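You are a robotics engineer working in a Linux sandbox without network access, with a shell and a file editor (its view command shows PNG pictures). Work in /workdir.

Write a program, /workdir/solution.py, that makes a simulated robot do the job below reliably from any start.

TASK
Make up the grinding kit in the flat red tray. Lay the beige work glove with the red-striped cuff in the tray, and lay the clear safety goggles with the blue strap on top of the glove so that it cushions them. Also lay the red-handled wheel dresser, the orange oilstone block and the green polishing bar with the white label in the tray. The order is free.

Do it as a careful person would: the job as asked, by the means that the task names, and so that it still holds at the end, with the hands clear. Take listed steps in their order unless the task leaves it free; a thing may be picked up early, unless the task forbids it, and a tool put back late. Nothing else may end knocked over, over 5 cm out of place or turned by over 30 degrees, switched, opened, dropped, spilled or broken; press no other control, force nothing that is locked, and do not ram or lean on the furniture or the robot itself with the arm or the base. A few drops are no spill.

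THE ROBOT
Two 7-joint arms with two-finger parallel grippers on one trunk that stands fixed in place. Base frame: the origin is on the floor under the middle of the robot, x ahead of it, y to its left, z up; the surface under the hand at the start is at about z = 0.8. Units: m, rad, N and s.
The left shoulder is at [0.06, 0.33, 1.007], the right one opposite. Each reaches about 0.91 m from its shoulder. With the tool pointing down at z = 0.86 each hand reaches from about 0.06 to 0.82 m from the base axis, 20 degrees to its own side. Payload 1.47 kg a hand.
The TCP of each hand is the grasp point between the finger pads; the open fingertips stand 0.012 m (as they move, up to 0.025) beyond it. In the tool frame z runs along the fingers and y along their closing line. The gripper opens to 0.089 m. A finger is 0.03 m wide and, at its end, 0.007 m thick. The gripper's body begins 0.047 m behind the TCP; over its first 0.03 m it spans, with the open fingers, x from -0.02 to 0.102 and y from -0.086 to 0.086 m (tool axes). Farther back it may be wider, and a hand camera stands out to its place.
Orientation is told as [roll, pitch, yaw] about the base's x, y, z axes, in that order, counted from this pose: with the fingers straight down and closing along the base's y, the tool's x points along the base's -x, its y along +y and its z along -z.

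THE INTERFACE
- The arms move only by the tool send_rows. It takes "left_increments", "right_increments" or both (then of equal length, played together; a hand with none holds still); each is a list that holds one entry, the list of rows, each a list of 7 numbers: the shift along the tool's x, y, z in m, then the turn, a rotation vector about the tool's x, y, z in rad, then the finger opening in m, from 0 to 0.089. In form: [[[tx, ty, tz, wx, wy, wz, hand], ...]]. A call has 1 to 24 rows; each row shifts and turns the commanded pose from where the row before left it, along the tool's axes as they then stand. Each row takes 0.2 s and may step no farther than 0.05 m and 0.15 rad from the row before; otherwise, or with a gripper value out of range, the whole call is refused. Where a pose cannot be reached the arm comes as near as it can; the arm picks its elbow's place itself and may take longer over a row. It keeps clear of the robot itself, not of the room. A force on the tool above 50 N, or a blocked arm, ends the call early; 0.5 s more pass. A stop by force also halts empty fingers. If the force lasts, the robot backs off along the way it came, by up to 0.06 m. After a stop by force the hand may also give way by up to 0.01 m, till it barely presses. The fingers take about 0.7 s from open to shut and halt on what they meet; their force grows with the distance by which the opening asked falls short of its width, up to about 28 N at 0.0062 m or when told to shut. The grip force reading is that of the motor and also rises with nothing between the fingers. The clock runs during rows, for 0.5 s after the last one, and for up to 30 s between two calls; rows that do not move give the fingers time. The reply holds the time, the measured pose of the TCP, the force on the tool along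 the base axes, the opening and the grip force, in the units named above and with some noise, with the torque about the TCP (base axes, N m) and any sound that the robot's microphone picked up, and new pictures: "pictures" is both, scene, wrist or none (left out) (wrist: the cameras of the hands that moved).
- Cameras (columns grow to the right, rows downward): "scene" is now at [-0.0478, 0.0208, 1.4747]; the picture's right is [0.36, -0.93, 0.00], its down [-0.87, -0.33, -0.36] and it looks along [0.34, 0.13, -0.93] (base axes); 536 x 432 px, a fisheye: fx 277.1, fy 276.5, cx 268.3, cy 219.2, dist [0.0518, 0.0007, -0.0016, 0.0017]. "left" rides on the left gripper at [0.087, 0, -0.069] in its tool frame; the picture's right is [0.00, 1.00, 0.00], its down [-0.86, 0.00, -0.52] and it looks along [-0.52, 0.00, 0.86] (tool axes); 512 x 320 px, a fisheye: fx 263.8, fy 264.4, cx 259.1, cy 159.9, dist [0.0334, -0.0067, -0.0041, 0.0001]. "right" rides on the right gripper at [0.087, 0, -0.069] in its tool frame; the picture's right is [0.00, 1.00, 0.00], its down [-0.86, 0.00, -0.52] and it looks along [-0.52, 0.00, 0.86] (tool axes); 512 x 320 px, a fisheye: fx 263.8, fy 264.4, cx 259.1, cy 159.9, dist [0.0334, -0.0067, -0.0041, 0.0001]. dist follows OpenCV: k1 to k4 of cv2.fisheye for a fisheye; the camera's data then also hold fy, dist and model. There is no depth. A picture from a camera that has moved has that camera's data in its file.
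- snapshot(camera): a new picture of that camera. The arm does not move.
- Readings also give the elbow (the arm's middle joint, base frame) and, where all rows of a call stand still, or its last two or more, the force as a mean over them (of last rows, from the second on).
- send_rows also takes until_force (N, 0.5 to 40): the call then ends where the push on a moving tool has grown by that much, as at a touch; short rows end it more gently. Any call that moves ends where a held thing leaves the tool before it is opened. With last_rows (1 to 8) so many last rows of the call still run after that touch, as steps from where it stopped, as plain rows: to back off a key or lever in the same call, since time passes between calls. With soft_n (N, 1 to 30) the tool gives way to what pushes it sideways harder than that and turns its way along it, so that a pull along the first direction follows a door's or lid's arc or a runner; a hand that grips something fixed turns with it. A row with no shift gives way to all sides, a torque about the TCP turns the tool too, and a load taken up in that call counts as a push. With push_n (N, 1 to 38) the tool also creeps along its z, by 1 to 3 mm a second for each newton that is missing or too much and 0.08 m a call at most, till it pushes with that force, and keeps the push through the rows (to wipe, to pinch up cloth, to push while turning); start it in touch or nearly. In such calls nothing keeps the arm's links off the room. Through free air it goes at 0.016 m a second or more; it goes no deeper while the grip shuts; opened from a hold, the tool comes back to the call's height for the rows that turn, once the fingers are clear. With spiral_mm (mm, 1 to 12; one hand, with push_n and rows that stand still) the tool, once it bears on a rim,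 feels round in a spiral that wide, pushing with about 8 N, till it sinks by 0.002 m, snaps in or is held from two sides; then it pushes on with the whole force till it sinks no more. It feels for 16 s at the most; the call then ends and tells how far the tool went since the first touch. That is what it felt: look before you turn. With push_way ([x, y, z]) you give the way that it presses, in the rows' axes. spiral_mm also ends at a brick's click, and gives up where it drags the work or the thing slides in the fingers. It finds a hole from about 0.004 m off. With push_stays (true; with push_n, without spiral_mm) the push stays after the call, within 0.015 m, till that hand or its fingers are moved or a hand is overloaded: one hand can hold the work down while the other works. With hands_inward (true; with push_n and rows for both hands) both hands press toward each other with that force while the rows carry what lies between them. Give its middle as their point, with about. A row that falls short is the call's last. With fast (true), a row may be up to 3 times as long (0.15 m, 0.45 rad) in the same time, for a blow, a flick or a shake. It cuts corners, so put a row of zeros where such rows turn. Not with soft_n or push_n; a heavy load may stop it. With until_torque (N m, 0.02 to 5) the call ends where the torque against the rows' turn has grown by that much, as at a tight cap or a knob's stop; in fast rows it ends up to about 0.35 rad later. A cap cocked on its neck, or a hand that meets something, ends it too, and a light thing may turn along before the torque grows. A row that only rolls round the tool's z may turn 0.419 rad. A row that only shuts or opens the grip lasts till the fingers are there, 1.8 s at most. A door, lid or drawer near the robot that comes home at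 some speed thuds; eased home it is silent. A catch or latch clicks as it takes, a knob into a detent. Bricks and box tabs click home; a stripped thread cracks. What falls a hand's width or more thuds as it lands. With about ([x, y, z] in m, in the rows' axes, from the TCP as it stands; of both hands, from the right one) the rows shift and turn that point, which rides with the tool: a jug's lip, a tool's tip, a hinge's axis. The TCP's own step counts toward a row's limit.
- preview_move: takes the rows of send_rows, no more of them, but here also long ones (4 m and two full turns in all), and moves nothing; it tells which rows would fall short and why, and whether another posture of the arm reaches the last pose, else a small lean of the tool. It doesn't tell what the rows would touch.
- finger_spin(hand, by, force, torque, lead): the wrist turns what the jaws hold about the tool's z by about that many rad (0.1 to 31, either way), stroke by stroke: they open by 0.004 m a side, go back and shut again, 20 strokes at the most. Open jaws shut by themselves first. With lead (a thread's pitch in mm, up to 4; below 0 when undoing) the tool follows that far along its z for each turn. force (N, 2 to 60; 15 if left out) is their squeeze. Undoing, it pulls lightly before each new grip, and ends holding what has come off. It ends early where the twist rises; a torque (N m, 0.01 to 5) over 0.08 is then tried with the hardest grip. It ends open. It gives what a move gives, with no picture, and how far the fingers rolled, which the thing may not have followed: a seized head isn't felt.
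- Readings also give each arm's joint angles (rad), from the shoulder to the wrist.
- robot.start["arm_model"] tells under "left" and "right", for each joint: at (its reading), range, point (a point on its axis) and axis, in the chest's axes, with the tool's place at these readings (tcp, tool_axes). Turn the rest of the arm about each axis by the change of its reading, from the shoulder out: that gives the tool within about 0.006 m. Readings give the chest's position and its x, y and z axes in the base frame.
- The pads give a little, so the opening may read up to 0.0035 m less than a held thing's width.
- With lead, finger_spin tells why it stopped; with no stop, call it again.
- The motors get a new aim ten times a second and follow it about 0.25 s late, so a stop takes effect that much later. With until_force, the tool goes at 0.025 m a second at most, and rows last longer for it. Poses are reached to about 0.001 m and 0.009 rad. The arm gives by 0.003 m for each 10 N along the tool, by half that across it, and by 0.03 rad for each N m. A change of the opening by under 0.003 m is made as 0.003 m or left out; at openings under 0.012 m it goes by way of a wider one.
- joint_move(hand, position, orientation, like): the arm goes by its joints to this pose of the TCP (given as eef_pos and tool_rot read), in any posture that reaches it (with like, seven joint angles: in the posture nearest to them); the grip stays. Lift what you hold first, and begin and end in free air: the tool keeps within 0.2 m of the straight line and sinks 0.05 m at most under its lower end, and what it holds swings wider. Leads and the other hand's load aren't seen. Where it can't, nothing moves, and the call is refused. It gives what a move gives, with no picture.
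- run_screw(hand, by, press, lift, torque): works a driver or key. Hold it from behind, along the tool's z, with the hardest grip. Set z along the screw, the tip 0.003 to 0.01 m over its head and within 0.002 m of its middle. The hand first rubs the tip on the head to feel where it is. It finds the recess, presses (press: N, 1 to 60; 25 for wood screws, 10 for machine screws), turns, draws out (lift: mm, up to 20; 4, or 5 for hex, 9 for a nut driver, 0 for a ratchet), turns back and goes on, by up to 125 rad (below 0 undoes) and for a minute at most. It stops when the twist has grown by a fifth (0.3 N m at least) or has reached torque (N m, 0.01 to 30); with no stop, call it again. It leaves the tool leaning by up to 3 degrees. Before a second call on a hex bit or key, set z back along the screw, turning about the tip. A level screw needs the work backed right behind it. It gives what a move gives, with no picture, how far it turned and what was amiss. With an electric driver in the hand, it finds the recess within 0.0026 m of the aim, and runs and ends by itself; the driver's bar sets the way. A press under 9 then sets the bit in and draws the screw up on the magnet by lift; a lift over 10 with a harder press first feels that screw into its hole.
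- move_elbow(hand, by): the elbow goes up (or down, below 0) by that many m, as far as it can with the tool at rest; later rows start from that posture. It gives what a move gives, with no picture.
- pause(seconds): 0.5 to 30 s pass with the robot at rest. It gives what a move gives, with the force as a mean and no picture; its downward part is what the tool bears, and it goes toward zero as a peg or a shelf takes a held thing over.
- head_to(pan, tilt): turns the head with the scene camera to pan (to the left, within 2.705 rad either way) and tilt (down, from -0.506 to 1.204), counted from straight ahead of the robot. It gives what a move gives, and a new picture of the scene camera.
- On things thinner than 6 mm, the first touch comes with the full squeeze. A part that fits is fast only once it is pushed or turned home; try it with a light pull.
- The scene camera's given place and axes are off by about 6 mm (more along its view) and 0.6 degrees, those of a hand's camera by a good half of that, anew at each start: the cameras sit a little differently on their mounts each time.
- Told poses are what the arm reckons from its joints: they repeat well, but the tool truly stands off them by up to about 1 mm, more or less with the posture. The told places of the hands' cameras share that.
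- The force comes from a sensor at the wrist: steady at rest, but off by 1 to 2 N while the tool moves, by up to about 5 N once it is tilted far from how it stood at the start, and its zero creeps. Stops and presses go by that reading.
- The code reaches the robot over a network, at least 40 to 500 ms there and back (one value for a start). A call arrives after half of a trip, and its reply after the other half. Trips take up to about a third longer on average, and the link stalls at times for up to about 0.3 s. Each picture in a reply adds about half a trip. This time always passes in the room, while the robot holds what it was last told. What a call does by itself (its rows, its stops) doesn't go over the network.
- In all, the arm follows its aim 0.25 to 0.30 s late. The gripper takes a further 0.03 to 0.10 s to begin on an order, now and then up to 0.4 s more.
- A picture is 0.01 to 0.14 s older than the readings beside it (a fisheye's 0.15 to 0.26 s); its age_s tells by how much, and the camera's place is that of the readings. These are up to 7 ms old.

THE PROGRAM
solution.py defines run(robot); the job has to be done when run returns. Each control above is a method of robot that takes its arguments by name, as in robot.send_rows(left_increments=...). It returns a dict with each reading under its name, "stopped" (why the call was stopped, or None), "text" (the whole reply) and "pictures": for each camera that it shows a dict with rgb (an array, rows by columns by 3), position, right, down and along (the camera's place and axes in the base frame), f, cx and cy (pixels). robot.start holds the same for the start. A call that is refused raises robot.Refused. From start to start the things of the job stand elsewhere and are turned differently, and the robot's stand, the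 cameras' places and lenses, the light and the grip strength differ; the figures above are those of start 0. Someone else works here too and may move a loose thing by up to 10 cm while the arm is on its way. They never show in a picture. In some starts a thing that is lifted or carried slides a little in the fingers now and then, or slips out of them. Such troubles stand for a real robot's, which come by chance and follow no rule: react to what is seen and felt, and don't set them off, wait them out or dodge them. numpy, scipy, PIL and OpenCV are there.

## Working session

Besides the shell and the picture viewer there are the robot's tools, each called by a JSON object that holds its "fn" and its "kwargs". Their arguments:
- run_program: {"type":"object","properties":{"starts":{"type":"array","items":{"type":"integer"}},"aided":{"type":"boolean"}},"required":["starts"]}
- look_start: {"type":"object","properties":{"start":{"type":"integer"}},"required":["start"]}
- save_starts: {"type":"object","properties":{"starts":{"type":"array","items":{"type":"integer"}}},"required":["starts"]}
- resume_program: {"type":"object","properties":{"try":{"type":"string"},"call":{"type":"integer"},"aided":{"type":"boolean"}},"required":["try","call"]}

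Start 0 reads:
clock: 0.0
left_eef_pos: [0.4579, 0.4384, 1.0573]
left_tool_rot: [0.0, -0.002, 0.0]
left_force: [0.0, 0.0, 0.0]
left_wrist_torque: [0.0, 0.0, 0.0]
left_width: 0.0888
left_grasp_force: 0.1
left_joint angles: [-0.445, -0.232, 0.159, 2.021, 0.037, 1.347, 2.843]
left_elbow: [0.0489, 0.315, 1.304]
right_eef_pos: [0.3907, -0.0267, 1.0466]
right_tool_rot: [0.0, 0.0, 0.0]
right_force: [0.0, 0.0, 0.0]
right_wrist_torque: [0.0, 0.0, 0.0]
right_width: 0.0888
right_grasp_force: 0.0
right_joint angles: [0.682, -0.105, 0.056, 1.927, 0.007, 1.319, -2.405]
right_elbow: [0.0748, -0.3141, 1.304]
chest position: [-0.0001, 0.0001, 1.0071]
chest axes: [[1.0, 0.0, 0.0], [0.0, 1.0, 0.0], [0.0, 0.0, 1.0]]
head pan, tilt: [0.367, 1.201]
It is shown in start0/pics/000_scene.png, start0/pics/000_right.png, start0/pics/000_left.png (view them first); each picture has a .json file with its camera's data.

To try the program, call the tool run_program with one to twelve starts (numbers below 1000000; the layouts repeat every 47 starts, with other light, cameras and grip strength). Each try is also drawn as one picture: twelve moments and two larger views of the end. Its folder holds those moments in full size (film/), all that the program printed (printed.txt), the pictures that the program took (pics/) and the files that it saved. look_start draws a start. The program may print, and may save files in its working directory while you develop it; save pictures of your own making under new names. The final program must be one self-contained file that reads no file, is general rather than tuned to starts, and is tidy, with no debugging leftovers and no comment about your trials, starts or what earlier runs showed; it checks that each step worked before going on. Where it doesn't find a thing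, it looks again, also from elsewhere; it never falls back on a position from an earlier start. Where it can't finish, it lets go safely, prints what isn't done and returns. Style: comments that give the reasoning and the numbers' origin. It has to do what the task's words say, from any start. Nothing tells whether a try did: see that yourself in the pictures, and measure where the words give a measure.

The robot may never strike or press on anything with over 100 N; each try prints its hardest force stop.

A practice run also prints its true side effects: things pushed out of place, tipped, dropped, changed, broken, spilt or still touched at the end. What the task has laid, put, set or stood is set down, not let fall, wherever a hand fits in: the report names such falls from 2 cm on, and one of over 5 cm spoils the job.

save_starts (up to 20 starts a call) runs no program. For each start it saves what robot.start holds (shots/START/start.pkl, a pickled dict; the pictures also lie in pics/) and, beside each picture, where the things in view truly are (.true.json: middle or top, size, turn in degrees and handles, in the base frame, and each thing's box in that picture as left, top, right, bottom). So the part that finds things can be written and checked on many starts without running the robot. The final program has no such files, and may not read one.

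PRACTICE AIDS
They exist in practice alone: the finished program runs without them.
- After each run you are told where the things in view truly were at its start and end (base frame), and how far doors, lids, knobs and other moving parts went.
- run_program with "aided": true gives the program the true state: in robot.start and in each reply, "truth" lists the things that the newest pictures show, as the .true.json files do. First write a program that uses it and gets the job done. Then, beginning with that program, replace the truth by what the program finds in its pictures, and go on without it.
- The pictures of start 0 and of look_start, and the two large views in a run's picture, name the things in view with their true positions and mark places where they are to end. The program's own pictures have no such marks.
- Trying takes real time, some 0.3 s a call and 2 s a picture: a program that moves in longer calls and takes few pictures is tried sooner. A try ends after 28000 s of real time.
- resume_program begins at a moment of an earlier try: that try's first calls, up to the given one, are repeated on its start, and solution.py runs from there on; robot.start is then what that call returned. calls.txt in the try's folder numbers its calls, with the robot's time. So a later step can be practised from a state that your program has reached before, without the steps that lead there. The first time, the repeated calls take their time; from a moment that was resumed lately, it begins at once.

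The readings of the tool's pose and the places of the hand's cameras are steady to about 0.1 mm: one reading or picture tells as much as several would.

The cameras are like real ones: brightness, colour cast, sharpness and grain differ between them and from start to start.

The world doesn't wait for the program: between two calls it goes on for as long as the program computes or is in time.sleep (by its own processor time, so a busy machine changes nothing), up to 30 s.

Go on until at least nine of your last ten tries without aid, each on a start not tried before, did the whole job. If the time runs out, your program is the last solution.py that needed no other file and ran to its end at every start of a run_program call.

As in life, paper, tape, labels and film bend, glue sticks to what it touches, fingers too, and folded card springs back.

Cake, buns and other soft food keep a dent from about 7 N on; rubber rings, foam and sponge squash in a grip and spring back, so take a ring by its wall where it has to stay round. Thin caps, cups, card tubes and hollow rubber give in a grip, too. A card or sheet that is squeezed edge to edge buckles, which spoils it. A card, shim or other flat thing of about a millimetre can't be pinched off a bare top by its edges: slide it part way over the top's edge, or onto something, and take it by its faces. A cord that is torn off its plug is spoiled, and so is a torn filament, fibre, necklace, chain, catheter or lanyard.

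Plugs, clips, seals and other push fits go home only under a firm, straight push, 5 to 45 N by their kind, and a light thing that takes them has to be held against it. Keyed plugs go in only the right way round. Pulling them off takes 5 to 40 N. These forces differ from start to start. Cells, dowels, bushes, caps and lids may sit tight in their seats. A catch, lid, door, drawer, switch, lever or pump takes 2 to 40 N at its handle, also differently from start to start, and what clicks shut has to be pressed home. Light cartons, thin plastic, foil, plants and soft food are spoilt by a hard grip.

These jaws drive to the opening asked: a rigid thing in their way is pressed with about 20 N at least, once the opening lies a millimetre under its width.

```bash
cd /workdir; ls -laR . | head -50; cat start0/pics/*.json; nproc; free -g; python3 -c "import sys, cv2, numpy, scipy; print(sys.version, cv2.__version__, numpy.__version__, scipy.__version__)"; pip list 2>/dev/null
```

```text
.:
total 16
drwxr-xr-x  4 agent agent 4096 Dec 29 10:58 .
drwxr-xr-x 22 root  root  4096 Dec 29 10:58 ..
drwxr-xr-x  2 agent agent 4096 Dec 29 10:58 pics
drwxr-xr-x  3 agent agent 4096 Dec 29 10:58 start0

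./pics:
total 8
drwxr-xr-x 2 agent agent 4096 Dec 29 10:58 .
drwxr-xr-x 4 agent agent 4096 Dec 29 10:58 ..

./start0:
total 12
drwxr-xr-x 3 agent agent 4096 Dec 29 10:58 .
drwxr-xr-x 4 agent agent 4096 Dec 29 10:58 ..
drwxr-xr-x 2 agent agent 4096 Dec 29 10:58 pics

./start0/pics:
total 736
drwxr-xr-x 2 agent agent   4096 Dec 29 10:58 .
drwxr-xr-x 3 agent agent   4096 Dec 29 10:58 ..
-rw-r--r-- 1 agent agent    268 Jan  1  1970 000_left.json
-rw-r--r-- 1 agent agent 201783 Jan  1  1970 000_left.png
-rw-r--r-- 1 agent agent    275 Jan  1  1970 000_right.json
-rw-r--r-- 1 agent agent 193324 Jan  1  1970 000_right.png
-rw-r--r-- 1 agent agent    274 Jan  1  1970 000_scene.json
-rw-r--r-- 1 agent agent 328054 Jan  1  1970 000_scene.png
{"position": [0.3699, 0.437, 1.126], "right": [0.0007, 1.0, 0.0004], "down": [0.8552, -0.0008, 0.5183], "along": [0.5183, -0.0, -0.8552], "f": 263.8, "cx": 259.1, "cy": 159.9, "fy": 264.4, "dist": [0.0334, -0.0067, -0.0041, 0.0001], "model": "fisheye", "age_s": 0.209}{"position": [0.3049, -0.0268, 1.1155], "right": [-0.0002, 1.0, -0.0008], "down": [0.8562, 0.0006, 0.5167], "along": [0.5167, -0.0006, -0.8562], "f": 263.8, "cx": 259.1, "cy": 159.9, "fy": 264.4, "dist": [0.0334, -0.0067, -0.0041, 0.0001], "model": "fisheye", "age_s": 0.203}{"position": [-0.0478, 0.0208, 1.4747], "right": [0.3583, -0.9336, 0.0], "down": [-0.8702, -0.3339, -0.3624], "along": [0.3383, 0.1298, -0.932], "f": 277.1, "cx": 268.3, "cy": 219.2, "fy": 276.5, "dist": [0.0518, 0.0007, -0.0016, 0.0017], "model": "fisheye", "age_s": 0.216}2
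               total        used        free      shared  buff/cache   available
Mem:               3           0           3           0           0           3
Swap:              0           0           0
3.13.15 (main, Aug  5 2026, 12:25:43) [GCC 15.3.0] 4.12.0 2.3.5 1.16.1
```

View /workdir/start0/pics/000_scene.png

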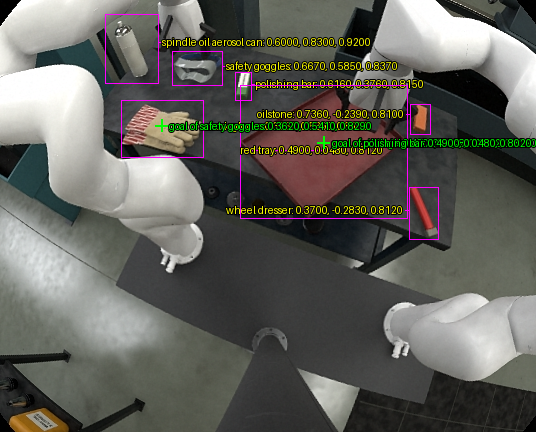

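View /workdir/start0/pics/000_right.png

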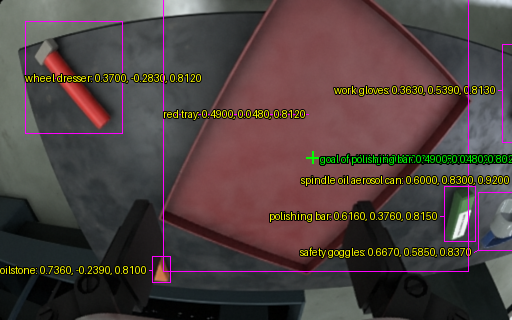

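View /workdir/start0/pics/000_left.png

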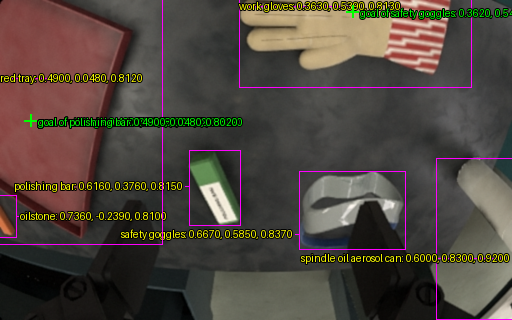

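{"fn": "save_starts", "kwargs": {"starts": [0,1,2,3,4,5,6,7,8,9,10,11,12,13,14,15,16,17,18,19]}}

```text
shots/0: start.pkl, pics/000_scene.true.json, pics/000_right.true.json, pics/000_left.true.json
shots/1: start.pkl, pics/000_scene.true.json, pics/000_right.true.json, pics/000_left.true.json
shots/2: start.pkl, pics/000_scene.true.json, pics/000_right.true.json, pics/000_left.true.json
shots/3: start.pkl, pics/000_scene.true.json, pics/000_right.true.json, pics/000_left.true.json
shots/4: start.pkl, pics/000_scene.true.json, pics/000_right.true.json, pics/000_left.true.json
shots/5: start.pkl, pics/000_scene.true.json, pics/000_right.true.json, pics/000_left.true.json
shots/6: start.pkl, pics/000_scene.true.json, pics/000_right.true.json, pics/000_left.true.json
shots/7: start.pkl, pics/000_scene.true.json, pics/000_right.true.json, pics/000_left.true.json
shots/8: start.pkl, pics/000_scene.true.json, pics/000_right.true.json, pics/000_left.true.json
shots/9: start.pkl, pics/000_scene.true.json, pics/000_right.true.json, pics/000_left.true.json
shots/10: start.pkl, pics/000_scene.true.json, pics/000_right.true.json, pics/000_left.true.json
shots/11: start.pkl, pics/000_scene.true.json, pics/000_right.true.json, pics/000_left.true.json
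shots/12: start.pkl, pics/000_scene.true.json, pics/000_right.true.json, pics/000_left.true.json
shots/13: start.pkl, pics/000_scene.true.json, pics/000_right.true.json, pics/000_left.true.json
shots/14: start.pkl, pics/000_scene.true.json, pics/000_right.true.json, pics/000_left.true.json
shots/15: start.pkl, pics/000_scene.true.json, pics/000_right.true.json, pics/000_left.true.json
shots/16: start.pkl, pics/000_scene.true.json, pics/000_right.true.json, pics/000_left.true.json
shots/17: start.pkl, pics/000_scene.true.json, pics/000_right.true.json, pics/000_left.true.json
shots/18: start.pkl, pics/000_scene.true.json, pics/000_right.true.json, pics/000_left.true.json
shots/19: start.pkl, pics/000_scene.true.json, pics/000_right.true.json, pics/000_left.true.json
```

```bash
cd /workdir; ls shots/0 shots/0/pics; cat shots/0/pics/000_scene.true.json; echo; python3 -c "
import pickle
d=pickle.load(open('shots/0/start.pkl','rb'))
for k,v in d.items():
    if k=='pictures':
        for c,p in v.items(): print(c,{a:(b if a!='rgb' else b.shape) for a,b in p.items()})
    else: print(k,repr(v))
"
```

```text
shots/0:
pics
start.pkl

shots/0/pics:
000_left.json
000_left.png
000_left.true.json
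000_right.json
000_right.png
000_right.true.json
000_scene.json
000_scene.png
000_scene.true.json
{"time_s": 0.0, "things": [{"name": "work gloves", "centre": [0.363, 0.539, 0.813], "size": [0.27, 0.161, 0.026], "yaw": -88.0, "tilt": 0, "foot_top_z": [0.8, 0.826], "box": [121, 100, 203, 157]}, {"name": "tray", "top": [0.49, 0.048, 0.802], "size": [0.408, 0.288], "yaw": 150.0}, {"name": "safety goggles", "centre": [0.667, 0.585, 0.837], "size": [0.164, 0.159, 0.076], "yaw": -85.0, "tilt": 1, "foot_top_z": [0.799, 0.876], "box": [172, 51, 222, 85]}, {"name": "wheel dresser", "centre": [0.37, -0.283, 0.812], "size": [0.15, 0.036, 0.023], "yaw": -146.0, "tilt": 0, "foot_top_z": [0.8, 0.823], "box": [409, 187, 438, 239]}, {"name": "oilstone", "centre": [0.736, -0.239, 0.81], "size": [0.12, 0.04, 0.02], "yaw": 0.0, "tilt": 0, "foot_top_z": [0.8, 0.82], "box": [410, 104, 430, 134]}, {"name": "polishing bar", "centre": [0.616, 0.376, 0.815], "size": [0.12, 0.035, 0.03], "yaw": -163.0, "tilt": 0, "foot_top_z": [0.8, 0.83], "box": [235, 72, 251, 100]}, {"name": "red tray", "centre": [0.49, 0.048, 0.812], "size": [0.42, 0.3, 0.025], "yaw": 150.0, "tilt": 0, "foot_top_z": [0.8, 0.825], "box": [240, 85, 407, 218]}, {"name": "spindle oil aerosol can", "centre": [0.6, 0.83, 0.92], "size": [0.062, 0.062, 0.24], "yaw": 60.0, "tilt": 0, "foot_top_z": [0.8, 1.04], "box": [105, 14, 158, 83]}]}
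stopped None
text 'clock: 0.0\nleft_eef_pos: [0.4579, 0.4384, 1.0573]\nleft_tool_rot: [0.0, -0.002, 0.0]\nleft_force: [0.0, 0.0, 0.0]\nleft_wrist_torque: [0.0, 0.0, 0.0]\nleft_width: 0.0888\nleft_grasp_force: 0.1\nleft_joint angles: [-0.445, -0.232, 0.159, 2.021, 0.037, 1.347, 2.843]\nleft_elbow: [0.0489, 0.315, 1.304]\nright_eef_pos: [0.3907, -0.0267, 1.0466]\nright_tool_rot: [0.0, 0.0, 0.0]\nright_force: [0.0, 0.0, 0.0]\nright_wrist_torque: [0.0, 0.0, 0.0]\nright_width: 0.0888\nright_grasp_force: 0.0\nright_joint angles: [0.682, -0.105, 0.056, 1.927, 0.007, 1.319, -2.405]\nright_elbow: [0.0748, -0.3141, 1.304]\nchest position: [-0.0001, 0.0001, 1.0071]\nchest axes: [[1.0, 0.0, 0.0], [0.0, 1.0, 0.0], [0.0, 0.0, 1.0]]\nhead pan, tilt: [0.367, 1.201]'
clock 0.0
left_eef_pos [0.4579, 0.4384, 1.0573]
left_tool_rot [0.0, -0.002, 0.0]
left_force [0.0, 0.0, 0.0]
left_wrist_torque [0.0, 0.0, 0.0]
left_width 0.0888
left_grasp_force 0.1
left_joint angles [-0.445, -0.232, 0.159, 2.021, 0.037, 1.347, 2.843]
left_elbow [0.0489, 0.315, 1.304]
right_eef_pos [0.3907, -0.0267, 1.0466]
right_tool_rot [0.0, 0.0, 0.0]
right_force [0.0, 0.0, 0.0]
right_wrist_torque [0.0, 0.0, 0.0]
right_width 0.0888
right_grasp_force 0.0
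right_joint angles [0.682, -0.105, 0.056, 1.927, 0.007, 1.319, -2.405]
right_elbow [0.0748, -0.3141, 1.304]
chest position [-0.0001, 0.0001, 1.0071]
chest axes [[1.0, 0.0, 0.0], [0.0, 1.0, 0.0], [0.0, 0.0, 1.0]]
head pan, tilt [0.367, 1.201]
scene {'position': array([-0.0478,  0.0208,  1.4747]), 'right': array([ 0.3583, -0.9336,  0.    ]), 'down': array([-0.8702, -0.3339, -0.3624]), 'along': array([ 0.3383,  0.1298, -0.932 ]), 'f': 277.1, 'cx': 268.3, 'cy': 219.2, 'fy': 276.5, 'dist': array([ 0.0518,  0.0007, -0.0016,  0.0017]), 'model': 'fisheye', 'age_s': 0.216, 'rgb': (432, 536, 3)}
right {'position': array([ 0.3049, -0.0268,  1.1155]), 'right': array([-2.e-04,  1.e+00, -8.e-04]), 'down': array([8.562e-01, 6.000e-04, 5.167e-01]), 'along': array([ 5.167e-01, -6.000e-04, -8.562e-01]), 'f': 263.8, 'cx': 259.1, 'cy': 159.9, 'fy': 264.4, 'dist': array([ 0.0334, -0.0067, -0.0041,  0.0001]), 'model': 'fisheye', 'age_s': 0.203, 'rgb': (320, 512, 3)}
left {'position': array([0.3699, 0.437 , 1.126 ]), 'right': array([7.e-04, 1.e+00, 4.e-04]), 'down': array([ 8.552e-01, -8.000e-04,  5.183e-01]), 'along': array([ 0.5183, -0.    , -0.8552]), 'f': 263.8, 'cx': 259.1, 'cy': 159.9, 'fy': 264.4, 'dist': array([ 0.0334, -0.0067, -0.0041,  0.0001]), 'model': 'fisheye', 'age_s': 0.209, 'rgb': (320, 512, 3)}
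arm_model {'left': {'at': [-0.44593, -0.23126, 0.15935, 2.02196, 0.037, 1.3467, 2.84244], 'range': [[-3.05433, 3.05433], [-2.02458, 2.05949], [-3.05433, 3.05433], [-0.05236, 3.15905], [-3.05433, 3.05433], [-1.65806, 3.10669], [-3.05433, 3.05433]], 'point': [[0.06, 0.33, 0.0], [0.06, 0.33, 0.0], [-0.0006, 0.301, 0.2852], [0.0485, 0.3153, 0.2971], [0.3849, 0.4159, 0.2971], [0.3849, 0.4159, 0.2971], [0.4577, 0.4384, 0.2002]], 'axis': [[0.0, 0.0, -1.0], [-0.4313, 0.9022, 0.0], [0.2069, 0.0989, -0.9734], [-0.2865, 0.9574, 0.0364], [-0.9321, -0.2873, 0.2206], [-0.2945, 0.9557, 0.0003], [-0.0014, -0.0008, 1.0]], 'slides': [False, False, False, False, False, False, False], 'tcp': [0.4579, 0.4385, 0.0504], 'tool_axes': [[-1.0, 0.0002, -0.0014], [0.0002, 1.0, 0.0008], [0.0014, 0.0008, -1.0]]}, 'right': {'at': [0.68312, -0.10402, 0.05603, 1.92667, 0.00628, 1.31912, -2.40454], 'range': [[-3.05433, 3.05433], [-2.02458, 2.05949], [-3.05433, 3.05433], [-0.05236, 3.15905], [-3.05433, 3.05433], [-1.65806, 3.10669], [-3.05433, 3.05433]], 'point': [[0.06, -0.33, 0.0], [0.06, -0.33, 0.0], [0.0364, -0.3492, 0.2914], [0.075, -0.314, 0.2969], [0.3345, -0.0777, 0.2865], [0.3345, -0.0777, 0.2865], [0.3907, -0.0266, 0.1895]], 'axis': [[0.0, 0.0, 1.0], [-0.6312, 0.7756, 0.0], [-0.0805, -0.0655, 0.9946], [-0.6734, 0.7392, -0.0058], [0.7169, 0.6511, -0.2493], [-0.6723, 0.7403, 0.0002], [-0.0004, 0.0, -1.0]], 'slides': [False, False, False, False, False, False, False], 'tcp': [0.3907, -0.0266, 0.0397], 'tool_axes': [[-1.0, -0.0003, 0.0004], [-0.0003, 1.0, 0.0], [-0.0004, 0.0, -1.0]]}}
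```

```bash
cd /workdir; mkdir -p dev/v; cat > dev/list.py <<'E'
import json,pickle,glob,sys
for s in sorted(int(p.split('/')[1]) for p in glob.glob('shots/*')):
    d=pickle.load(open(f'shots/{s}/start.pkl','rb'))
    th={}
    for c in ('scene','left','right'):
        for t in json.load(open(f'shots/{s}/pics/000_{c}.true.json'))['things']:
            th.setdefault(t['name'],t)
    print('---',s,d['left_eef_pos'],d['right_eef_pos'],d['head pan, tilt'],d['chest position'], d['pictures']['scene']['position'])
    for n in sorted(th):
        t=th[n]
        print('   %-28s'%n,t.get('centre',t.get('top')),t['size'],t['yaw'],t.get('tilt'),t.get('foot_top_z'))
E
python3 dev/list.py
```

```text
--- 0 [0.4579, 0.4384, 1.0573] [0.3907, -0.0267, 1.0466] [0.367, 1.201] [-0.0001, 0.0001, 1.0071] [-0.0478  0.0208  1.4747]
   oilstone                     [0.736, -0.239, 0.81] [0.12, 0.04, 0.02] 0.0 0 [0.8, 0.82]
   polishing bar                [0.616, 0.376, 0.815] [0.12, 0.035, 0.03] -163.0 0 [0.8, 0.83]
   red tray                     [0.49, 0.048, 0.812] [0.42, 0.3, 0.025] 150.0 0 [0.8, 0.825]
   safety goggles               [0.667, 0.585, 0.837] [0.164, 0.159, 0.076] -85.0 1 [0.799, 0.876]
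   spindle oil aerosol can      [0.6, 0.83, 0.92] [0.062, 0.062, 0.24] 60.0 0 [0.8, 1.04]
   tray                         [0.49, 0.048, 0.802] [0.408, 0.288] 150.0 None None
   wheel dresser                [0.37, -0.283, 0.812] [0.15, 0.036, 0.023] -146.0 0 [0.8, 0.823]
   work gloves                  [0.363, 0.539, 0.813] [0.27, 0.161, 0.026] -88.0 0 [0.8, 0.826]
--- 1 [0.3876, 0.2527, 1.0742] [0.3718, -0.1222, 1.0881] [0.257, 1.201] [-0.0, -0.0001, 1.0069] [-0.0459  0.0147  1.4747]
   oilstone                     [0.772, -0.309, 0.81] [0.12, 0.04, 0.02] 173.0 0 [0.8, 0.82]
   polishing bar                [0.685, 0.196, 0.815] [0.12, 0.035, 0.03] -26.0 0 [0.8, 0.83]
   red tray                     [0.676, -0.052, 0.812] [0.42, 0.3, 0.025] 10.0 0 [0.8, 0.825]
   safety goggles               [0.768, 0.412, 0.837] [0.164, 0.159, 0.076] 74.0 1 [0.799, 0.876]
   tray                         [0.676, -0.052, 0.802] [0.408, 0.288] 10.0 None None
   wheel dresser                [0.532, -0.34, 0.812] [0.15, 0.036, 0.023] 11.0 0 [0.8, 0.823]
   work gloves                  [0.457, 0.437, 0.813] [0.27, 0.161, 0.026] 53.0 0 [0.8, 0.826]
--- 2 [0.4731, 0.2477, 1.0155] [0.3627, -0.1487, 1.1023] [0.264, 0.665] [0.0001, -0.0, 1.007] [-0.0142  0.0236  1.5156]
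   oilstone                     [0.842, -0.445, 0.81] [0.12, 0.04, 0.02] 103.0 0 [0.8, 0.82]
   polishing bar                [0.725, 0.148, 0.815] [0.12, 0.035, 0.03] 84.0 0 [0.8, 0.83]
   red tray                     [0.623, -0.16, 0.812] [0.42, 0.3, 0.025] -90.0 0 [0.8, 0.825]
   safety goggles               [0.797, 0.354, 0.837] [0.164, 0.159, 0.076] -8.0 1 [0.799, 0.876]
   tray                         [0.623, -0.16, 0.802] [0.408, 0.288] -90.0 None None
   wheel dresser                [0.425, -0.455, 0.812] [0.15, 0.036, 0.023] 175.0 0 [0.8, 0.823]
   work gloves                  [0.503, 0.3, 0.813] [0.27, 0.161, 0.026] 50.0 0 [0.8, 0.826]
--- 3 [0.3928, 0.2442, 1.0717] [0.3637, -0.1455, 1.0898] [0.339, 0.852] [-0.0, -0.0001, 1.0071] [-0.0247  0.0272  1.4993]
   oilstone                     [0.814, -0.398, 0.81] [0.12, 0.04, 0.02] 107.0 0 [0.8, 0.82]
   polishing bar                [0.721, 0.214, 0.815] [0.12, 0.035, 0.03] 168.0 0 [0.8, 0.83]
   red tray                     [0.568, -0.107, 0.812] [0.42, 0.3, 0.025] -1.0 0 [0.8, 0.825]
   safety goggles               [0.477, 0.438, 0.837] [0.164, 0.159, 0.076] 23.0 1 [0.799, 0.876]
   tray                         [0.568, -0.107, 0.802] [0.408, 0.288] -1.0 None None
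   wheel dresser                [0.362, -0.338, 0.812] [0.15, 0.036, 0.023] -168.0 0 [0.8, 0.823]
   work gloves                  [0.417, 0.233, 0.813] [0.27, 0.161, 0.026] 174.0 0 [0.8, 0.826]
--- 4 [0.43, 0.1709, 1.0366] [0.4356, -0.1558, 1.0249] [-0.319, 0.99] [-0.0002, 0.0, 1.0071] [-0.0322 -0.023   1.4886]
   oilstone                     [0.841, -0.443, 0.81] [0.12, 0.04, 0.02] -103.0 0 [0.8, 0.82]
   polishing bar                [0.766, 0.297, 0.815] [0.12, 0.035, 0.03] -61.0 0 [0.8, 0.83]
   red tray                     [0.541, -0.133, 0.812] [0.42, 0.3, 0.025] -76.0 0 [0.8, 0.825]
   safety goggles               [0.771, 0.514, 0.837] [0.164, 0.159, 0.076] 81.0 1 [0.799, 0.876]
   tray                         [0.541, -0.133, 0.802] [0.408, 0.288] -76.0 None None
   wheel dresser                [0.434, -0.471, 0.812] [0.15, 0.036, 0.023] -4.0 0 [0.8, 0.823]
   work gloves                  [0.46, 0.264, 0.813] [0.27, 0.161, 0.026] 18.0 0 [0.8, 0.826]
--- 5 [0.3444, 0.1869, 1.118] [0.3814, -0.0877, 1.0752] [0.466, 0.766] [0.0001, -0.0001, 1.0071] [-0.0248  0.0388  1.5066]
   oilstone                     [0.758, -0.37, 0.81] [0.12, 0.04, 0.02] 90.0 0 [0.8, 0.82]
   polishing bar                [0.764, 0.196, 0.815] [0.12, 0.035, 0.03] 115.0 0 [0.8, 0.83]
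   red tray                     [0.688, -0.1, 0.812] [0.42, 0.3, 0.025] -88.0 0 [0.8, 0.825]
   safety goggles               [0.814, 0.489, 0.837] [0.164, 0.159, 0.076] -146.0 1 [0.799, 0.876]
   tray                         [0.688, -0.1, 0.802] [0.408, 0.288] -88.0 None None
   wheel dresser                [0.634, -0.362, 0.812] [0.15, 0.036, 0.023] 13.0 0 [0.8, 0.823]
   work gloves                  [0.463, 0.413, 0.813] [0.27, 0.161, 0.026] -74.0 0 [0.8, 0.826]
--- 6 [0.4067, 0.221, 1.0712] [0.3795, -0.0974, 1.118] [-0.061, 0.679] [-0.0, 0.0, 1.0069] [-0.0119 -0.0055  1.5142]
   oilstone                     [0.83, -0.21, 0.81] [0.12, 0.04, 0.02] -109.0 0 [0.8, 0.82]
   polishing bar                [0.812, 0.076, 0.815] [0.12, 0.035, 0.03] 117.0 0 [0.8, 0.83]
   red tray                     [0.516, -0.146, 0.812] [0.42, 0.3, 0.025] 2.0 0 [0.8, 0.825]
   safety goggles               [0.803, 0.307, 0.837] [0.164, 0.159, 0.076] 50.0 1 [0.799, 0.876]
   tray                         [0.516, -0.146, 0.802] [0.408, 0.288] 2.0 None None
   wheel dresser                [0.568, -0.406, 0.812] [0.15, 0.036, 0.023] 148.0 0 [0.8, 0.823]
   work gloves                  [0.43, 0.329, 0.813] [0.27, 0.161, 0.026] 76.0 0 [0.8, 0.826]
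--- 7 [0.3523, 0.1711, 1.0947] [0.4184, -0.1979, 1.0184] [0.264, 1.082] [0.0001, -0.0001, 1.0071] [-0.0372  0.0175  1.4821]
   oilstone                     [0.805, -0.403, 0.81] [0.12, 0.04, 0.02] -117.0 0 [0.8, 0.82]
   polishing bar                [0.878, 0.152, 0.815] [0.12, 0.035, 0.03] -132.0 0 [0.8, 0.83]
   red tray                     [0.622, -0.083, 0.812] [0.42, 0.3, 0.025] -176.0 0 [0.8, 0.825]
   safety goggles               [0.711, 0.463, 0.837] [0.164, 0.159, 0.076] -42.0 1 [0.799, 0.876]
   tray                         [0.622, -0.083, 0.802] [0.408, 0.288] -176.0 None None
   wheel dresser                [0.644, -0.412, 0.812] [0.15, 0.036, 0.023] 27.0 0 [0.8, 0.823]
   work gloves                  [0.513, 0.222, 0.813] [0.27, 0.161, 0.026] -16.0 0 [0.8, 0.826]
--- 8 [0.4291, 0.1743, 1.0777] [0.3713, -0.1254, 1.1017] [0.086, 1.169] [-0.0, -0.0002, 1.0069] [-0.0418  0.0052  1.4765]
   oilstone                     [0.823, -0.297, 0.81] [0.12, 0.04, 0.02] -100.0 0 [0.8, 0.82]
   polishing bar                [0.771, 0.048, 0.815] [0.12, 0.035, 0.03] -104.0 0 [0.8, 0.83]
   red tray                     [0.562, -0.214, 0.812] [0.42, 0.3, 0.025] 89.0 0 [0.8, 0.825]
   safety goggles               [0.679, 0.436, 0.837] [0.164, 0.159, 0.076] 81.0 1 [0.799, 0.876]
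   tray                         [0.562, -0.214, 0.802] [0.408, 0.288] 89.0 None None
   wheel dresser                [0.325, -0.349, 0.812] [0.15, 0.036, 0.023] 99.0 0 [0.8, 0.823]
   work gloves                  [0.475, 0.135, 0.813] [0.27, 0.161, 0.026] 156.0 0 [0.8, 0.826]
--- 9 [0.5007, 0.3147, 1.0247] [0.4837, -0.1125, 1.0461] [0.112, 0.848] [0.0001, -0.0001, 1.0069] [-0.0204  0.0091  1.4997]
   oilstone                     [0.766, -0.355, 0.81] [0.12, 0.04, 0.02] -47.0 0 [0.8, 0.82]
   polishing bar                [0.744, 0.265, 0.815] [0.12, 0.035, 0.03] -98.0 0 [0.8, 0.83]
   red tray                     [0.766, -0.077, 0.812] [0.42, 0.3, 0.025] 9.0 0 [0.8, 0.825]
   safety goggles               [0.777, 0.593, 0.837] [0.164, 0.159, 0.076] -179.0 1 [0.799, 0.876]
   tray                         [0.766, -0.077, 0.802] [0.408, 0.288] 9.0 None None
   wheel dresser                [0.461, -0.331, 0.812] [0.15, 0.036, 0.023] 157.0 0 [0.8, 0.823]
   work gloves                  [0.531, 0.381, 0.813] [0.27, 0.161, 0.026] 3.0 0 [0.8, 0.826]
--- 10 [0.4819, 0.3096, 1.0213] [0.384, -0.0762, 1.0784] [0.494, 0.895] [-0.0, -0.0001, 1.0069] [-0.0321  0.0377  1.4958]
   oilstone                     [0.81, -0.323, 0.81] [0.12, 0.04, 0.02] 170.0 0 [0.8, 0.82]
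   polishing bar                [0.715, 0.236, 0.815] [0.12, 0.035, 0.03] -110.0 0 [0.8, 0.83]
   red tray                     [0.612, -0.069, 0.812] [0.42, 0.3, 0.025] 176.0 0 [0.8, 0.825]
   safety goggles               [0.818, 0.453, 0.837] [0.164, 0.159, 0.076] -119.0 1 [0.799, 0.876]
   tray                         [0.612, -0.069, 0.802] [0.408, 0.288] 176.0 None None
   wheel dresser                [0.604, -0.298, 0.812] [0.15, 0.036, 0.023] 170.0 0 [0.8, 0.823]
   work gloves                  [0.539, 0.402, 0.813] [0.27, 0.161, 0.026] 94.0 0 [0.8, 0.826]
--- 11 [0.4143, 0.3369, 1.0769] [0.3853, -0.0701, 1.0612] [0.112, 0.524] [-0.0, 0.0002, 1.0071] [-0.0071  0.0107  1.5287]
   oilstone                     [0.625, -0.337, 0.81] [0.12, 0.04, 0.02] -1.0 0 [0.8, 0.82]
   polishing bar                [0.642, 0.237, 0.815] [0.12, 0.035, 0.03] 41.0 0 [0.8, 0.83]
   red tray                     [0.742, -0.03, 0.812] [0.42, 0.3, 0.025] 179.0 0 [0.8, 0.825]
   safety goggles               [0.672, 0.591, 0.837] [0.164, 0.159, 0.076] 69.0 1 [0.799, 0.876]
   tray                         [0.742, -0.03, 0.802] [0.408, 0.288] 179.0 None None
   wheel dresser                [0.452, -0.169, 0.812] [0.15, 0.036, 0.023] 113.0 0 [0.8, 0.823]
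   work gloves                  [0.436, 0.367, 0.813] [0.27, 0.161, 0.026] -104.0 0 [0.8, 0.826]
--- 12 [0.3413, 0.1922, 1.1137] [0.3793, -0.0965, 1.0705] [0.335, 0.536] [0.0, 0.0001, 1.007] [-0.0122  0.0313  1.5275]
   oilstone                     [0.664, -0.41, 0.81] [0.12, 0.04, 0.02] -43.0 0 [0.8, 0.82]
   polishing bar                [0.817, 0.239, 0.815] [0.12, 0.035, 0.03] -131.0 0 [0.8, 0.83]
   red tray                     [0.621, -0.088, 0.812] [0.42, 0.3, 0.025] 171.0 0 [0.8, 0.825]
   safety goggles               [0.629, 0.574, 0.837] [0.164, 0.159, 0.076] 174.0 1 [0.799, 0.876]
   tray                         [0.621, -0.088, 0.802] [0.408, 0.288] 171.0 None None
   wheel dresser                [0.472, -0.368, 0.812] [0.15, 0.036, 0.023] -7.0 0 [0.8, 0.823]
   work gloves                  [0.525, 0.254, 0.813] [0.27, 0.161, 0.026] -172.0 0 [0.8, 0.826]
--- 13 [0.4065, 0.3272, 1.0509] [0.3859, -0.0678, 1.0869] [-0.007, 1.201] [0.0, 0.0, 1.007] [-4.4000e-02 -4.0000e-04  1.4748e+00]
   oilstone                     [0.788, -0.339, 0.81] [0.12, 0.04, 0.02] 92.0 0 [0.8, 0.82]
   polishing bar                [0.672, 0.267, 0.815] [0.12, 0.035, 0.03] 103.0 0 [0.8, 0.83]
   red tray                     [0.65, -0.026, 0.812] [0.42, 0.3, 0.025] -88.0 0 [0.8, 0.825]
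   safety goggles               [0.742, 0.511, 0.837] [0.164, 0.159, 0.076] 170.0 1 [0.799, 0.876]
   tray                         [0.65, -0.026, 0.802] [0.408, 0.288] -88.0 None None
   wheel dresser                [0.42, -0.14, 0.812] [0.15, 0.036, 0.023] 66.0 0 [0.8, 0.823]
   work gloves                  [0.492, 0.552, 0.813] [0.27, 0.161, 0.026] -113.0 0 [0.8, 0.826]
--- 14 [0.4281, 0.1756, 1.0169] [0.3773, -0.103, 1.0899] [-0.38, 0.754] [0.0001, -0.0001, 1.007] [-0.0213 -0.0323  1.5075]
   oilstone                     [0.849, -0.398, 0.81] [0.12, 0.04, 0.02] -156.0 0 [0.8, 0.82]
   polishing bar                [0.631, 0.277, 0.815] [0.12, 0.035, 0.03] 86.0 0 [0.8, 0.83]
   red tray                     [0.665, -0.109, 0.812] [0.42, 0.3, 0.025] 15.0 0 [0.8, 0.825]
   safety goggles               [0.76, 0.349, 0.837] [0.164, 0.159, 0.076] -179.0 1 [0.799, 0.876]
   tray                         [0.665, -0.109, 0.802] [0.408, 0.288] 15.0 None None
   wheel dresser                [0.488, -0.395, 0.812] [0.15, 0.036, 0.023] -18.0 0 [0.8, 0.823]
   work gloves                  [0.469, 0.253, 0.813] [0.27, 0.161, 0.026] 90.0 0 [0.8, 0.826]
--- 15 [0.4146, 0.2064, 1.0237] [0.3746, -0.1151, 1.0698] [-0.04, 0.902] [0.0, -0.0, 1.007] [-0.0231 -0.0032  1.4953]
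   oilstone                     [0.833, -0.387, 0.81] [0.12, 0.04, 0.02] 28.0 0 [0.8, 0.82]
   polishing bar                [0.801, 0.165, 0.815] [0.12, 0.035, 0.03] 80.0 0 [0.8, 0.83]
   red tray                     [0.547, -0.123, 0.812] [0.42, 0.3, 0.025] 5.0 0 [0.8, 0.825]
   safety goggles               [0.791, 0.447, 0.837] [0.164, 0.159, 0.076] 18.0 1 [0.799, 0.876]
   tray                         [0.547, -0.123, 0.802] [0.408, 0.288] 5.0 None None
   wheel dresser                [0.488, -0.411, 0.812] [0.15, 0.036, 0.023] -20.0 0 [0.8, 0.823]
   work gloves                  [0.55, 0.436, 0.813] [0.27, 0.161, 0.026] -73.0 0 [0.8, 0.826]
--- 16 [0.4491, 0.2884, 1.0145] [0.3876, -0.0608, 1.0711] [-0.229, 0.677] [0.0002, -0.0001, 1.007] [-0.014  -0.0205  1.5145]
   oilstone                     [0.632, -0.263, 0.81] [0.12, 0.04, 0.02] 179.0 0 [0.8, 0.82]
   polishing bar                [0.703, 0.288, 0.815] [0.12, 0.035, 0.03] -27.0 0 [0.8, 0.83]
   red tray                     [0.658, -0.057, 0.812] [0.42, 0.3, 0.025] 174.0 0 [0.8, 0.825]
   safety goggles               [0.786, 0.561, 0.837] [0.164, 0.159, 0.076] 8.0 1 [0.799, 0.876]
   tray                         [0.658, -0.057, 0.802] [0.408, 0.288] 174.0 None None
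   wheel dresser                [0.506, -0.394, 0.812] [0.15, 0.036, 0.023] 4.0 0 [0.8, 0.823]
   work gloves                  [0.431, 0.305, 0.813] [0.27, 0.161, 0.026] 88.0 0 [0.8, 0.826]
--- 17 [0.4801, 0.2979, 1.0302] [0.4497, -0.1095, 1.0102] [0.278, 0.55] [0.0, 0.0, 1.0071] [-0.0108  0.0259  1.5262]
   oilstone                     [0.78, -0.387, 0.81] [0.12, 0.04, 0.02] 118.0 0 [0.8, 0.82]
   polishing bar                [0.844, 0.273, 0.815] [0.12, 0.035, 0.03] -38.0 0 [0.8, 0.83]
   red tray                     [0.56, -0.081, 0.812] [0.42, 0.3, 0.025] 17.0 0 [0.8, 0.825]
   safety goggles               [0.776, 0.507, 0.837] [0.164, 0.159, 0.076] -33.0 1 [0.799, 0.876]
   tray                         [0.56, -0.081, 0.802] [0.408, 0.288] 17.0 None None
   wheel dresser                [0.598, -0.414, 0.812] [0.15, 0.036, 0.023] 174.0 0 [0.8, 0.823]
   work gloves                  [0.491, 0.302, 0.813] [0.27, 0.161, 0.026] 36.0 0 [0.8, 0.826]
--- 18 [0.4807, 0.4476, 1.046] [0.3827, -0.0844, 1.0929] [0.065, 1.187] [0.0001, -0.0, 1.0068] [-0.0431  0.0039  1.4754]
   oilstone                     [0.669, -0.343, 0.81] [0.12, 0.04, 0.02] 135.0 0 [0.8, 0.82]
   polishing bar                [0.682, 0.454, 0.815] [0.12, 0.035, 0.03] -138.0 0 [0.8, 0.83]
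   red tray                     [0.652, -0.008, 0.812] [0.42, 0.3, 0.025] -170.0 0 [0.8, 0.825]
   safety goggles               [0.598, 0.642, 0.837] [0.164, 0.159, 0.076] -106.0 1 [0.799, 0.876]
   spindle oil aerosol can      [0.65, 0.801, 0.92] [0.062, 0.062, 0.24] 60.0 0 [0.8, 1.04]
   tray                         [0.652, -0.008, 0.802] [0.408, 0.288] -170.0 None None
   wheel dresser                [0.436, -0.377, 0.812] [0.15, 0.036, 0.023] 159.0 0 [0.8, 0.823]
   work gloves                  [0.467, 0.35, 0.813] [0.27, 0.161, 0.026] -100.0 0 [0.8, 0.826]
--- 19 [0.4084, 0.2177, 1.0687] [0.3845, -0.0748, 1.0984] [0.304, 1.14] [0.0001, -0.0001, 1.007] [-0.0421  0.0189  1.4784]
   oilstone                     [0.74, -0.412, 0.81] [0.12, 0.04, 0.02] 171.0 0 [0.8, 0.82]
   polishing bar                [0.742, 0.224, 0.815] [0.12, 0.035, 0.03] -41.0 0 [0.8, 0.83]
   red tray                     [0.528, -0.1, 0.812] [0.42, 0.3, 0.025] -88.0 0 [0.8, 0.825]
   safety goggles               [0.714, 0.462, 0.837] [0.164, 0.159, 0.076] 57.0 1 [0.799, 0.876]
   tray                         [0.528, -0.1, 0.802] [0.408, 0.288] -88.0 None None
   wheel dresser                [0.339, -0.343, 0.812] [0.15, 0.036, 0.023] -91.0 0 [0.8, 0.823]
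   work gloves                  [0.421, 0.365, 0.813] [0.27, 0.161, 0.026] 161.0 0 [0.8, 0.826]
```

```bash
cd /workdir; cat > dev/mont.py <<'E'
import sys,cv2,numpy as np
def mont(files,out,cols,scale=1.0):
    ims=[cv2.imread(f) for f in files]
    ims=[cv2.resize(i,None,fx=scale,fy=scale,interpolation=cv2.INTER_CUBIC) for i in ims]
    h=max(i.shape[0] for i in ims);w=max(i.shape[1] for i in ims)
    rows=(len(ims)+cols-1)//cols
    M=np.zeros((rows*h,cols*w,3),np.uint8)
    for k,i in enumerate(ims):
        cv2.putText(i,files[k][-28:],(2,12),0,0.4,(0,255,255),1)
        M[k//cols*h:k//cols*h+i.shape[0],k%cols*w:k%cols*w+i.shape[1]]=i
    cv2.imwrite(out,M)
if __name__=='__main__':
    mont(sys.argv[4:],sys.argv[1],int(sys.argv[2]),float(sys.argv[3]))
E
python3 dev/mont.py dev/v/a.png 3 1 $(for i in 0 1 2 3 4 5 6 7 8; do echo shots/$i/pics/000_scene.png; done)
python3 dev/mont.py dev/v/b.png 3 1 $(for i in 9 10 11 12 13 14 15 16 17; do echo shots/$i/pics/000_scene.png; done)
```

```text
(no output)
```

View /workdir/dev/v/a.png

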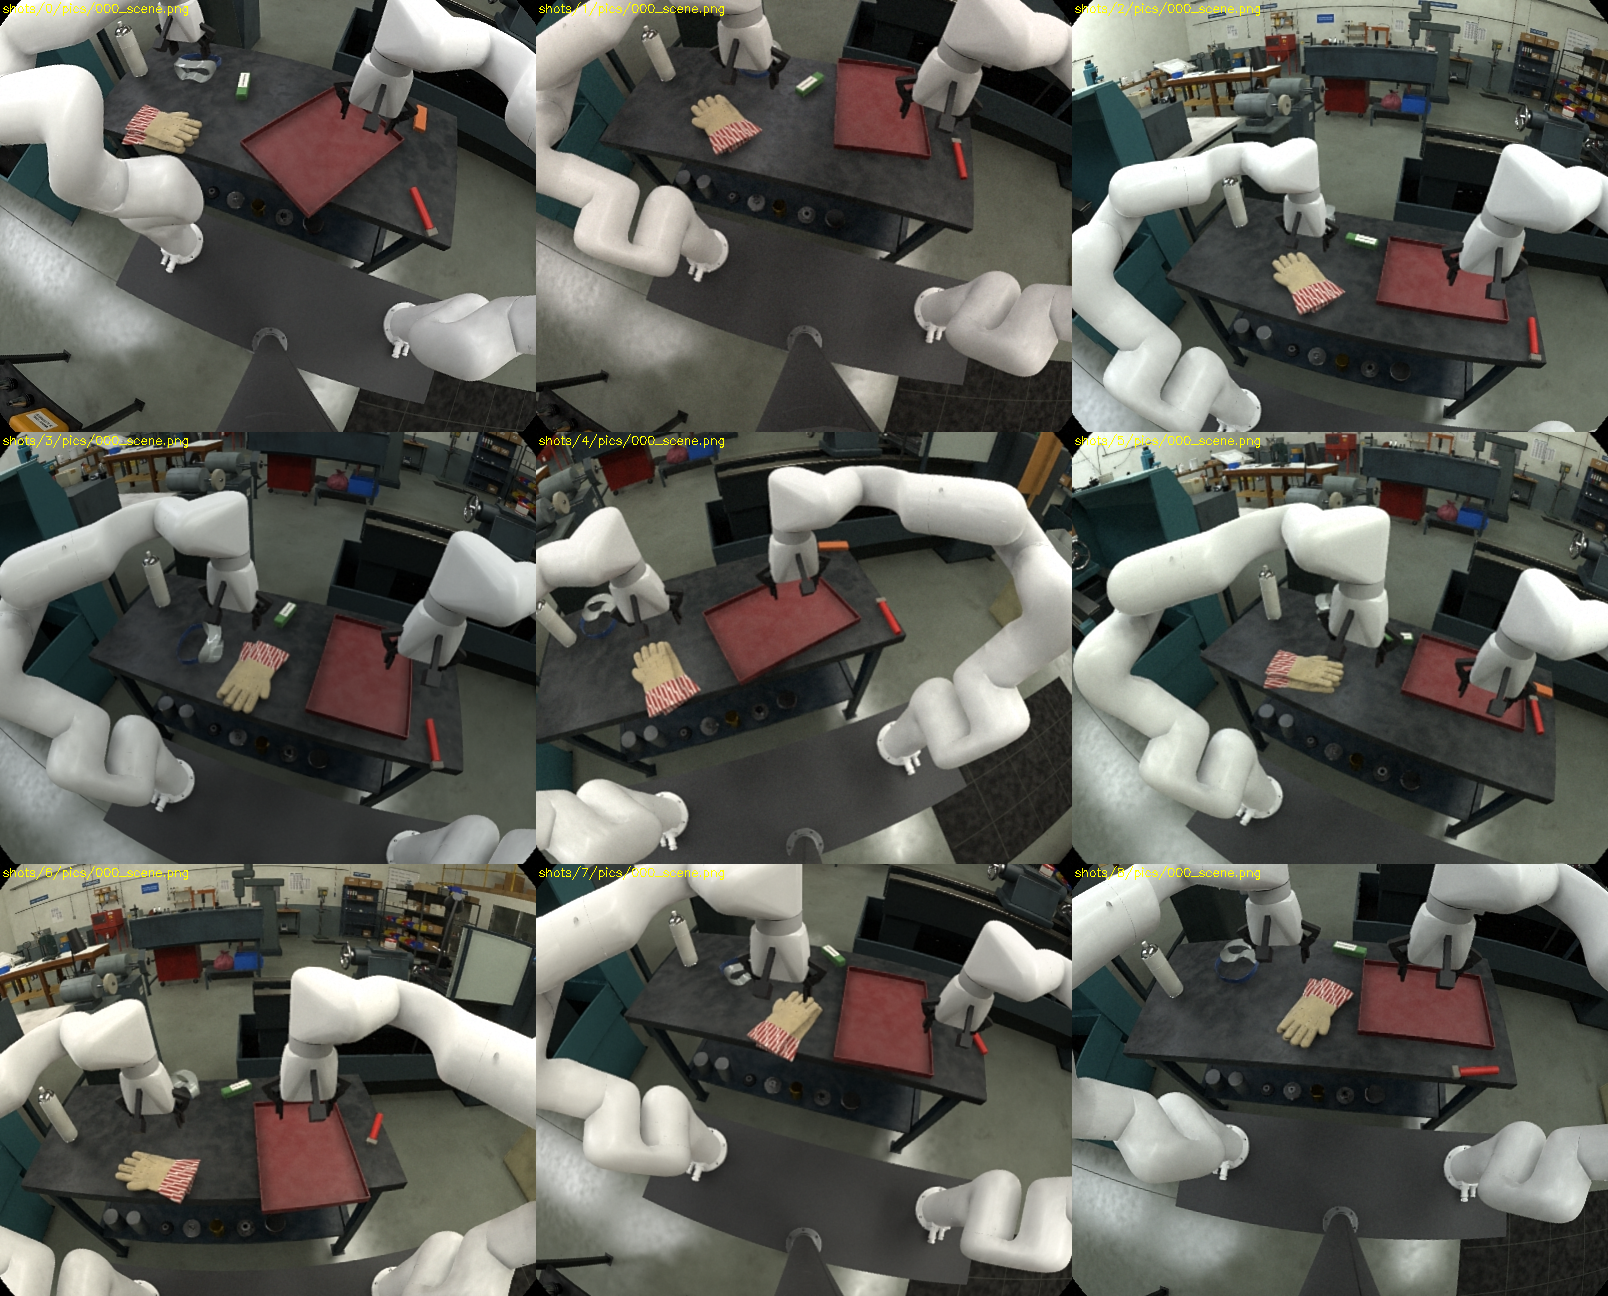

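View /workdir/dev/v/b.png

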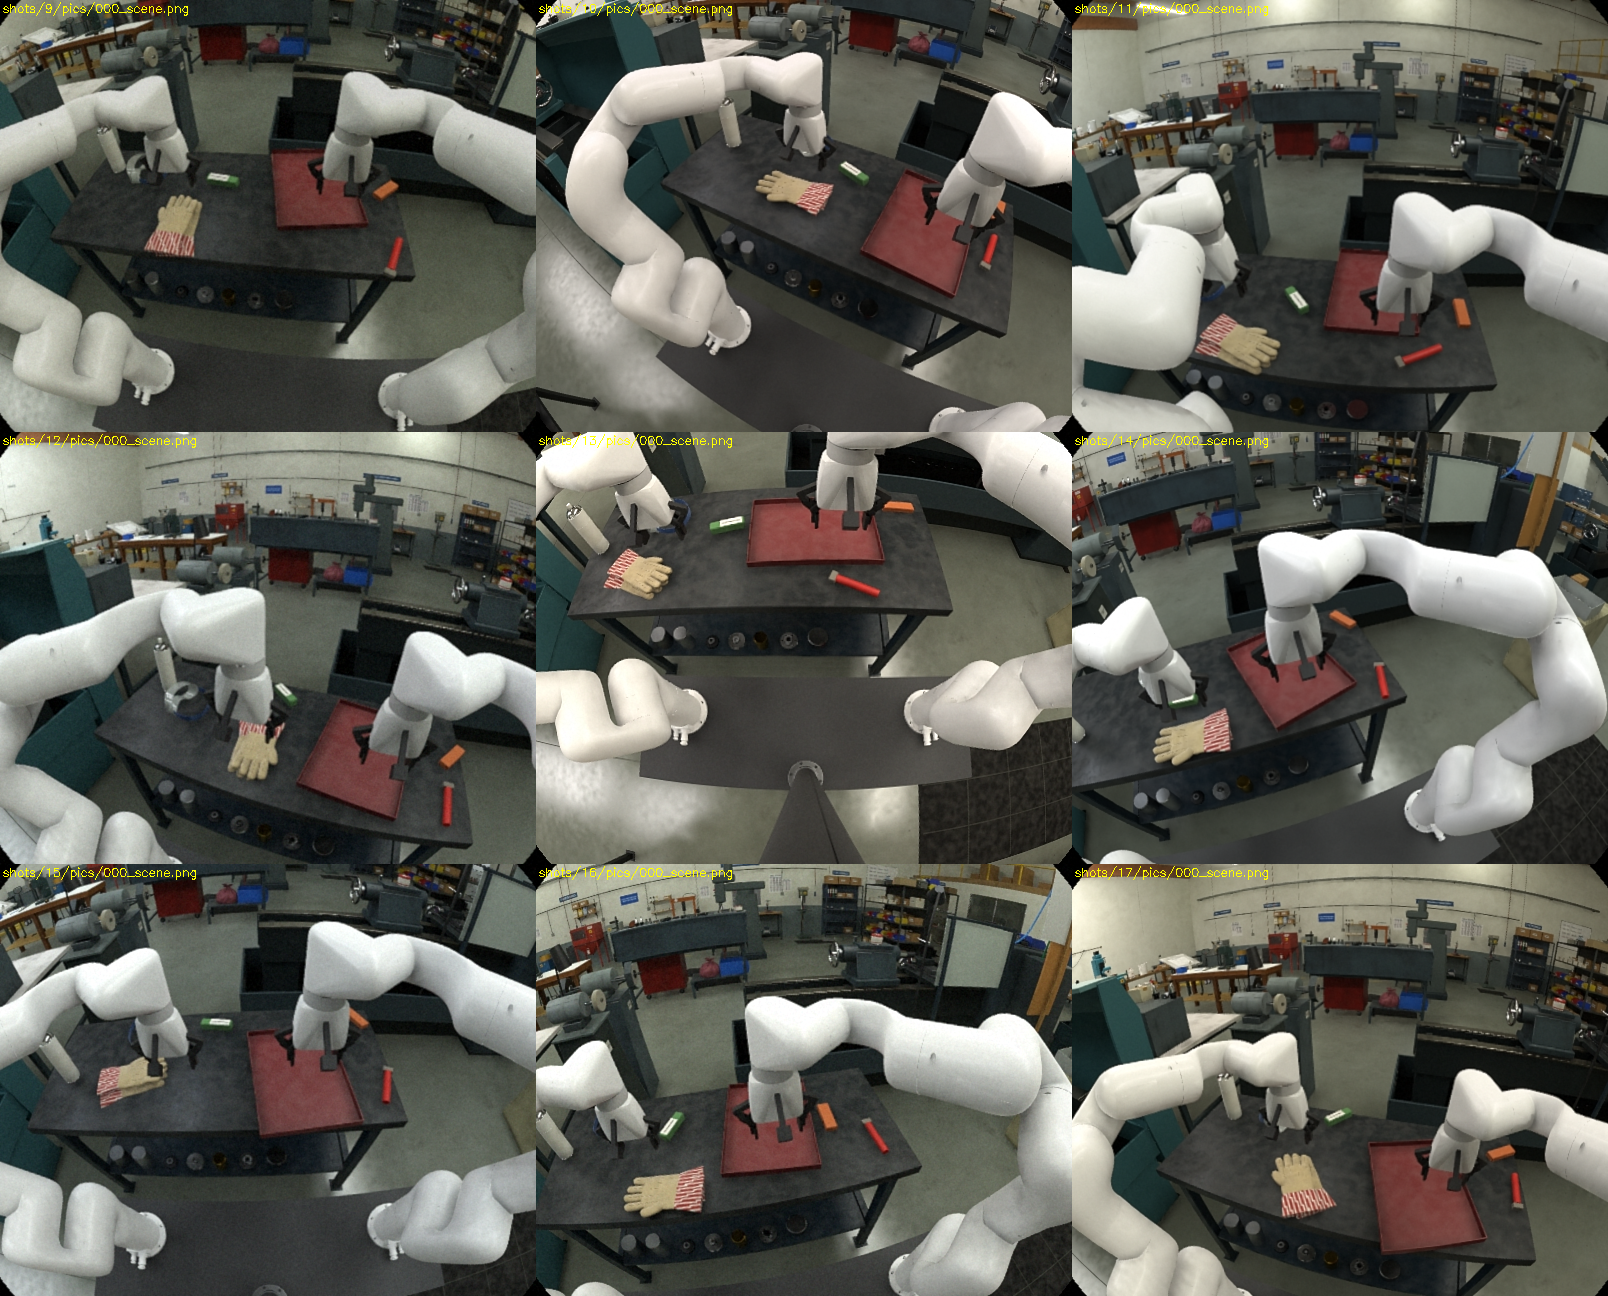

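```bash
cd /workdir; python3 dev/mont.py dev/v/a.png 3 1 $(for i in 0 1 2 3 4 5 6 7 8 9 10 11; do echo shots/$i/pics/000_left.png; done)
python3 dev/mont.py dev/v/b.png 3 1 $(for i in 0 1 2 3 4 5 6 7 8 9 10 11; do echo shots/$i/pics/000_right.png; done)
```

```text
(no output)
```

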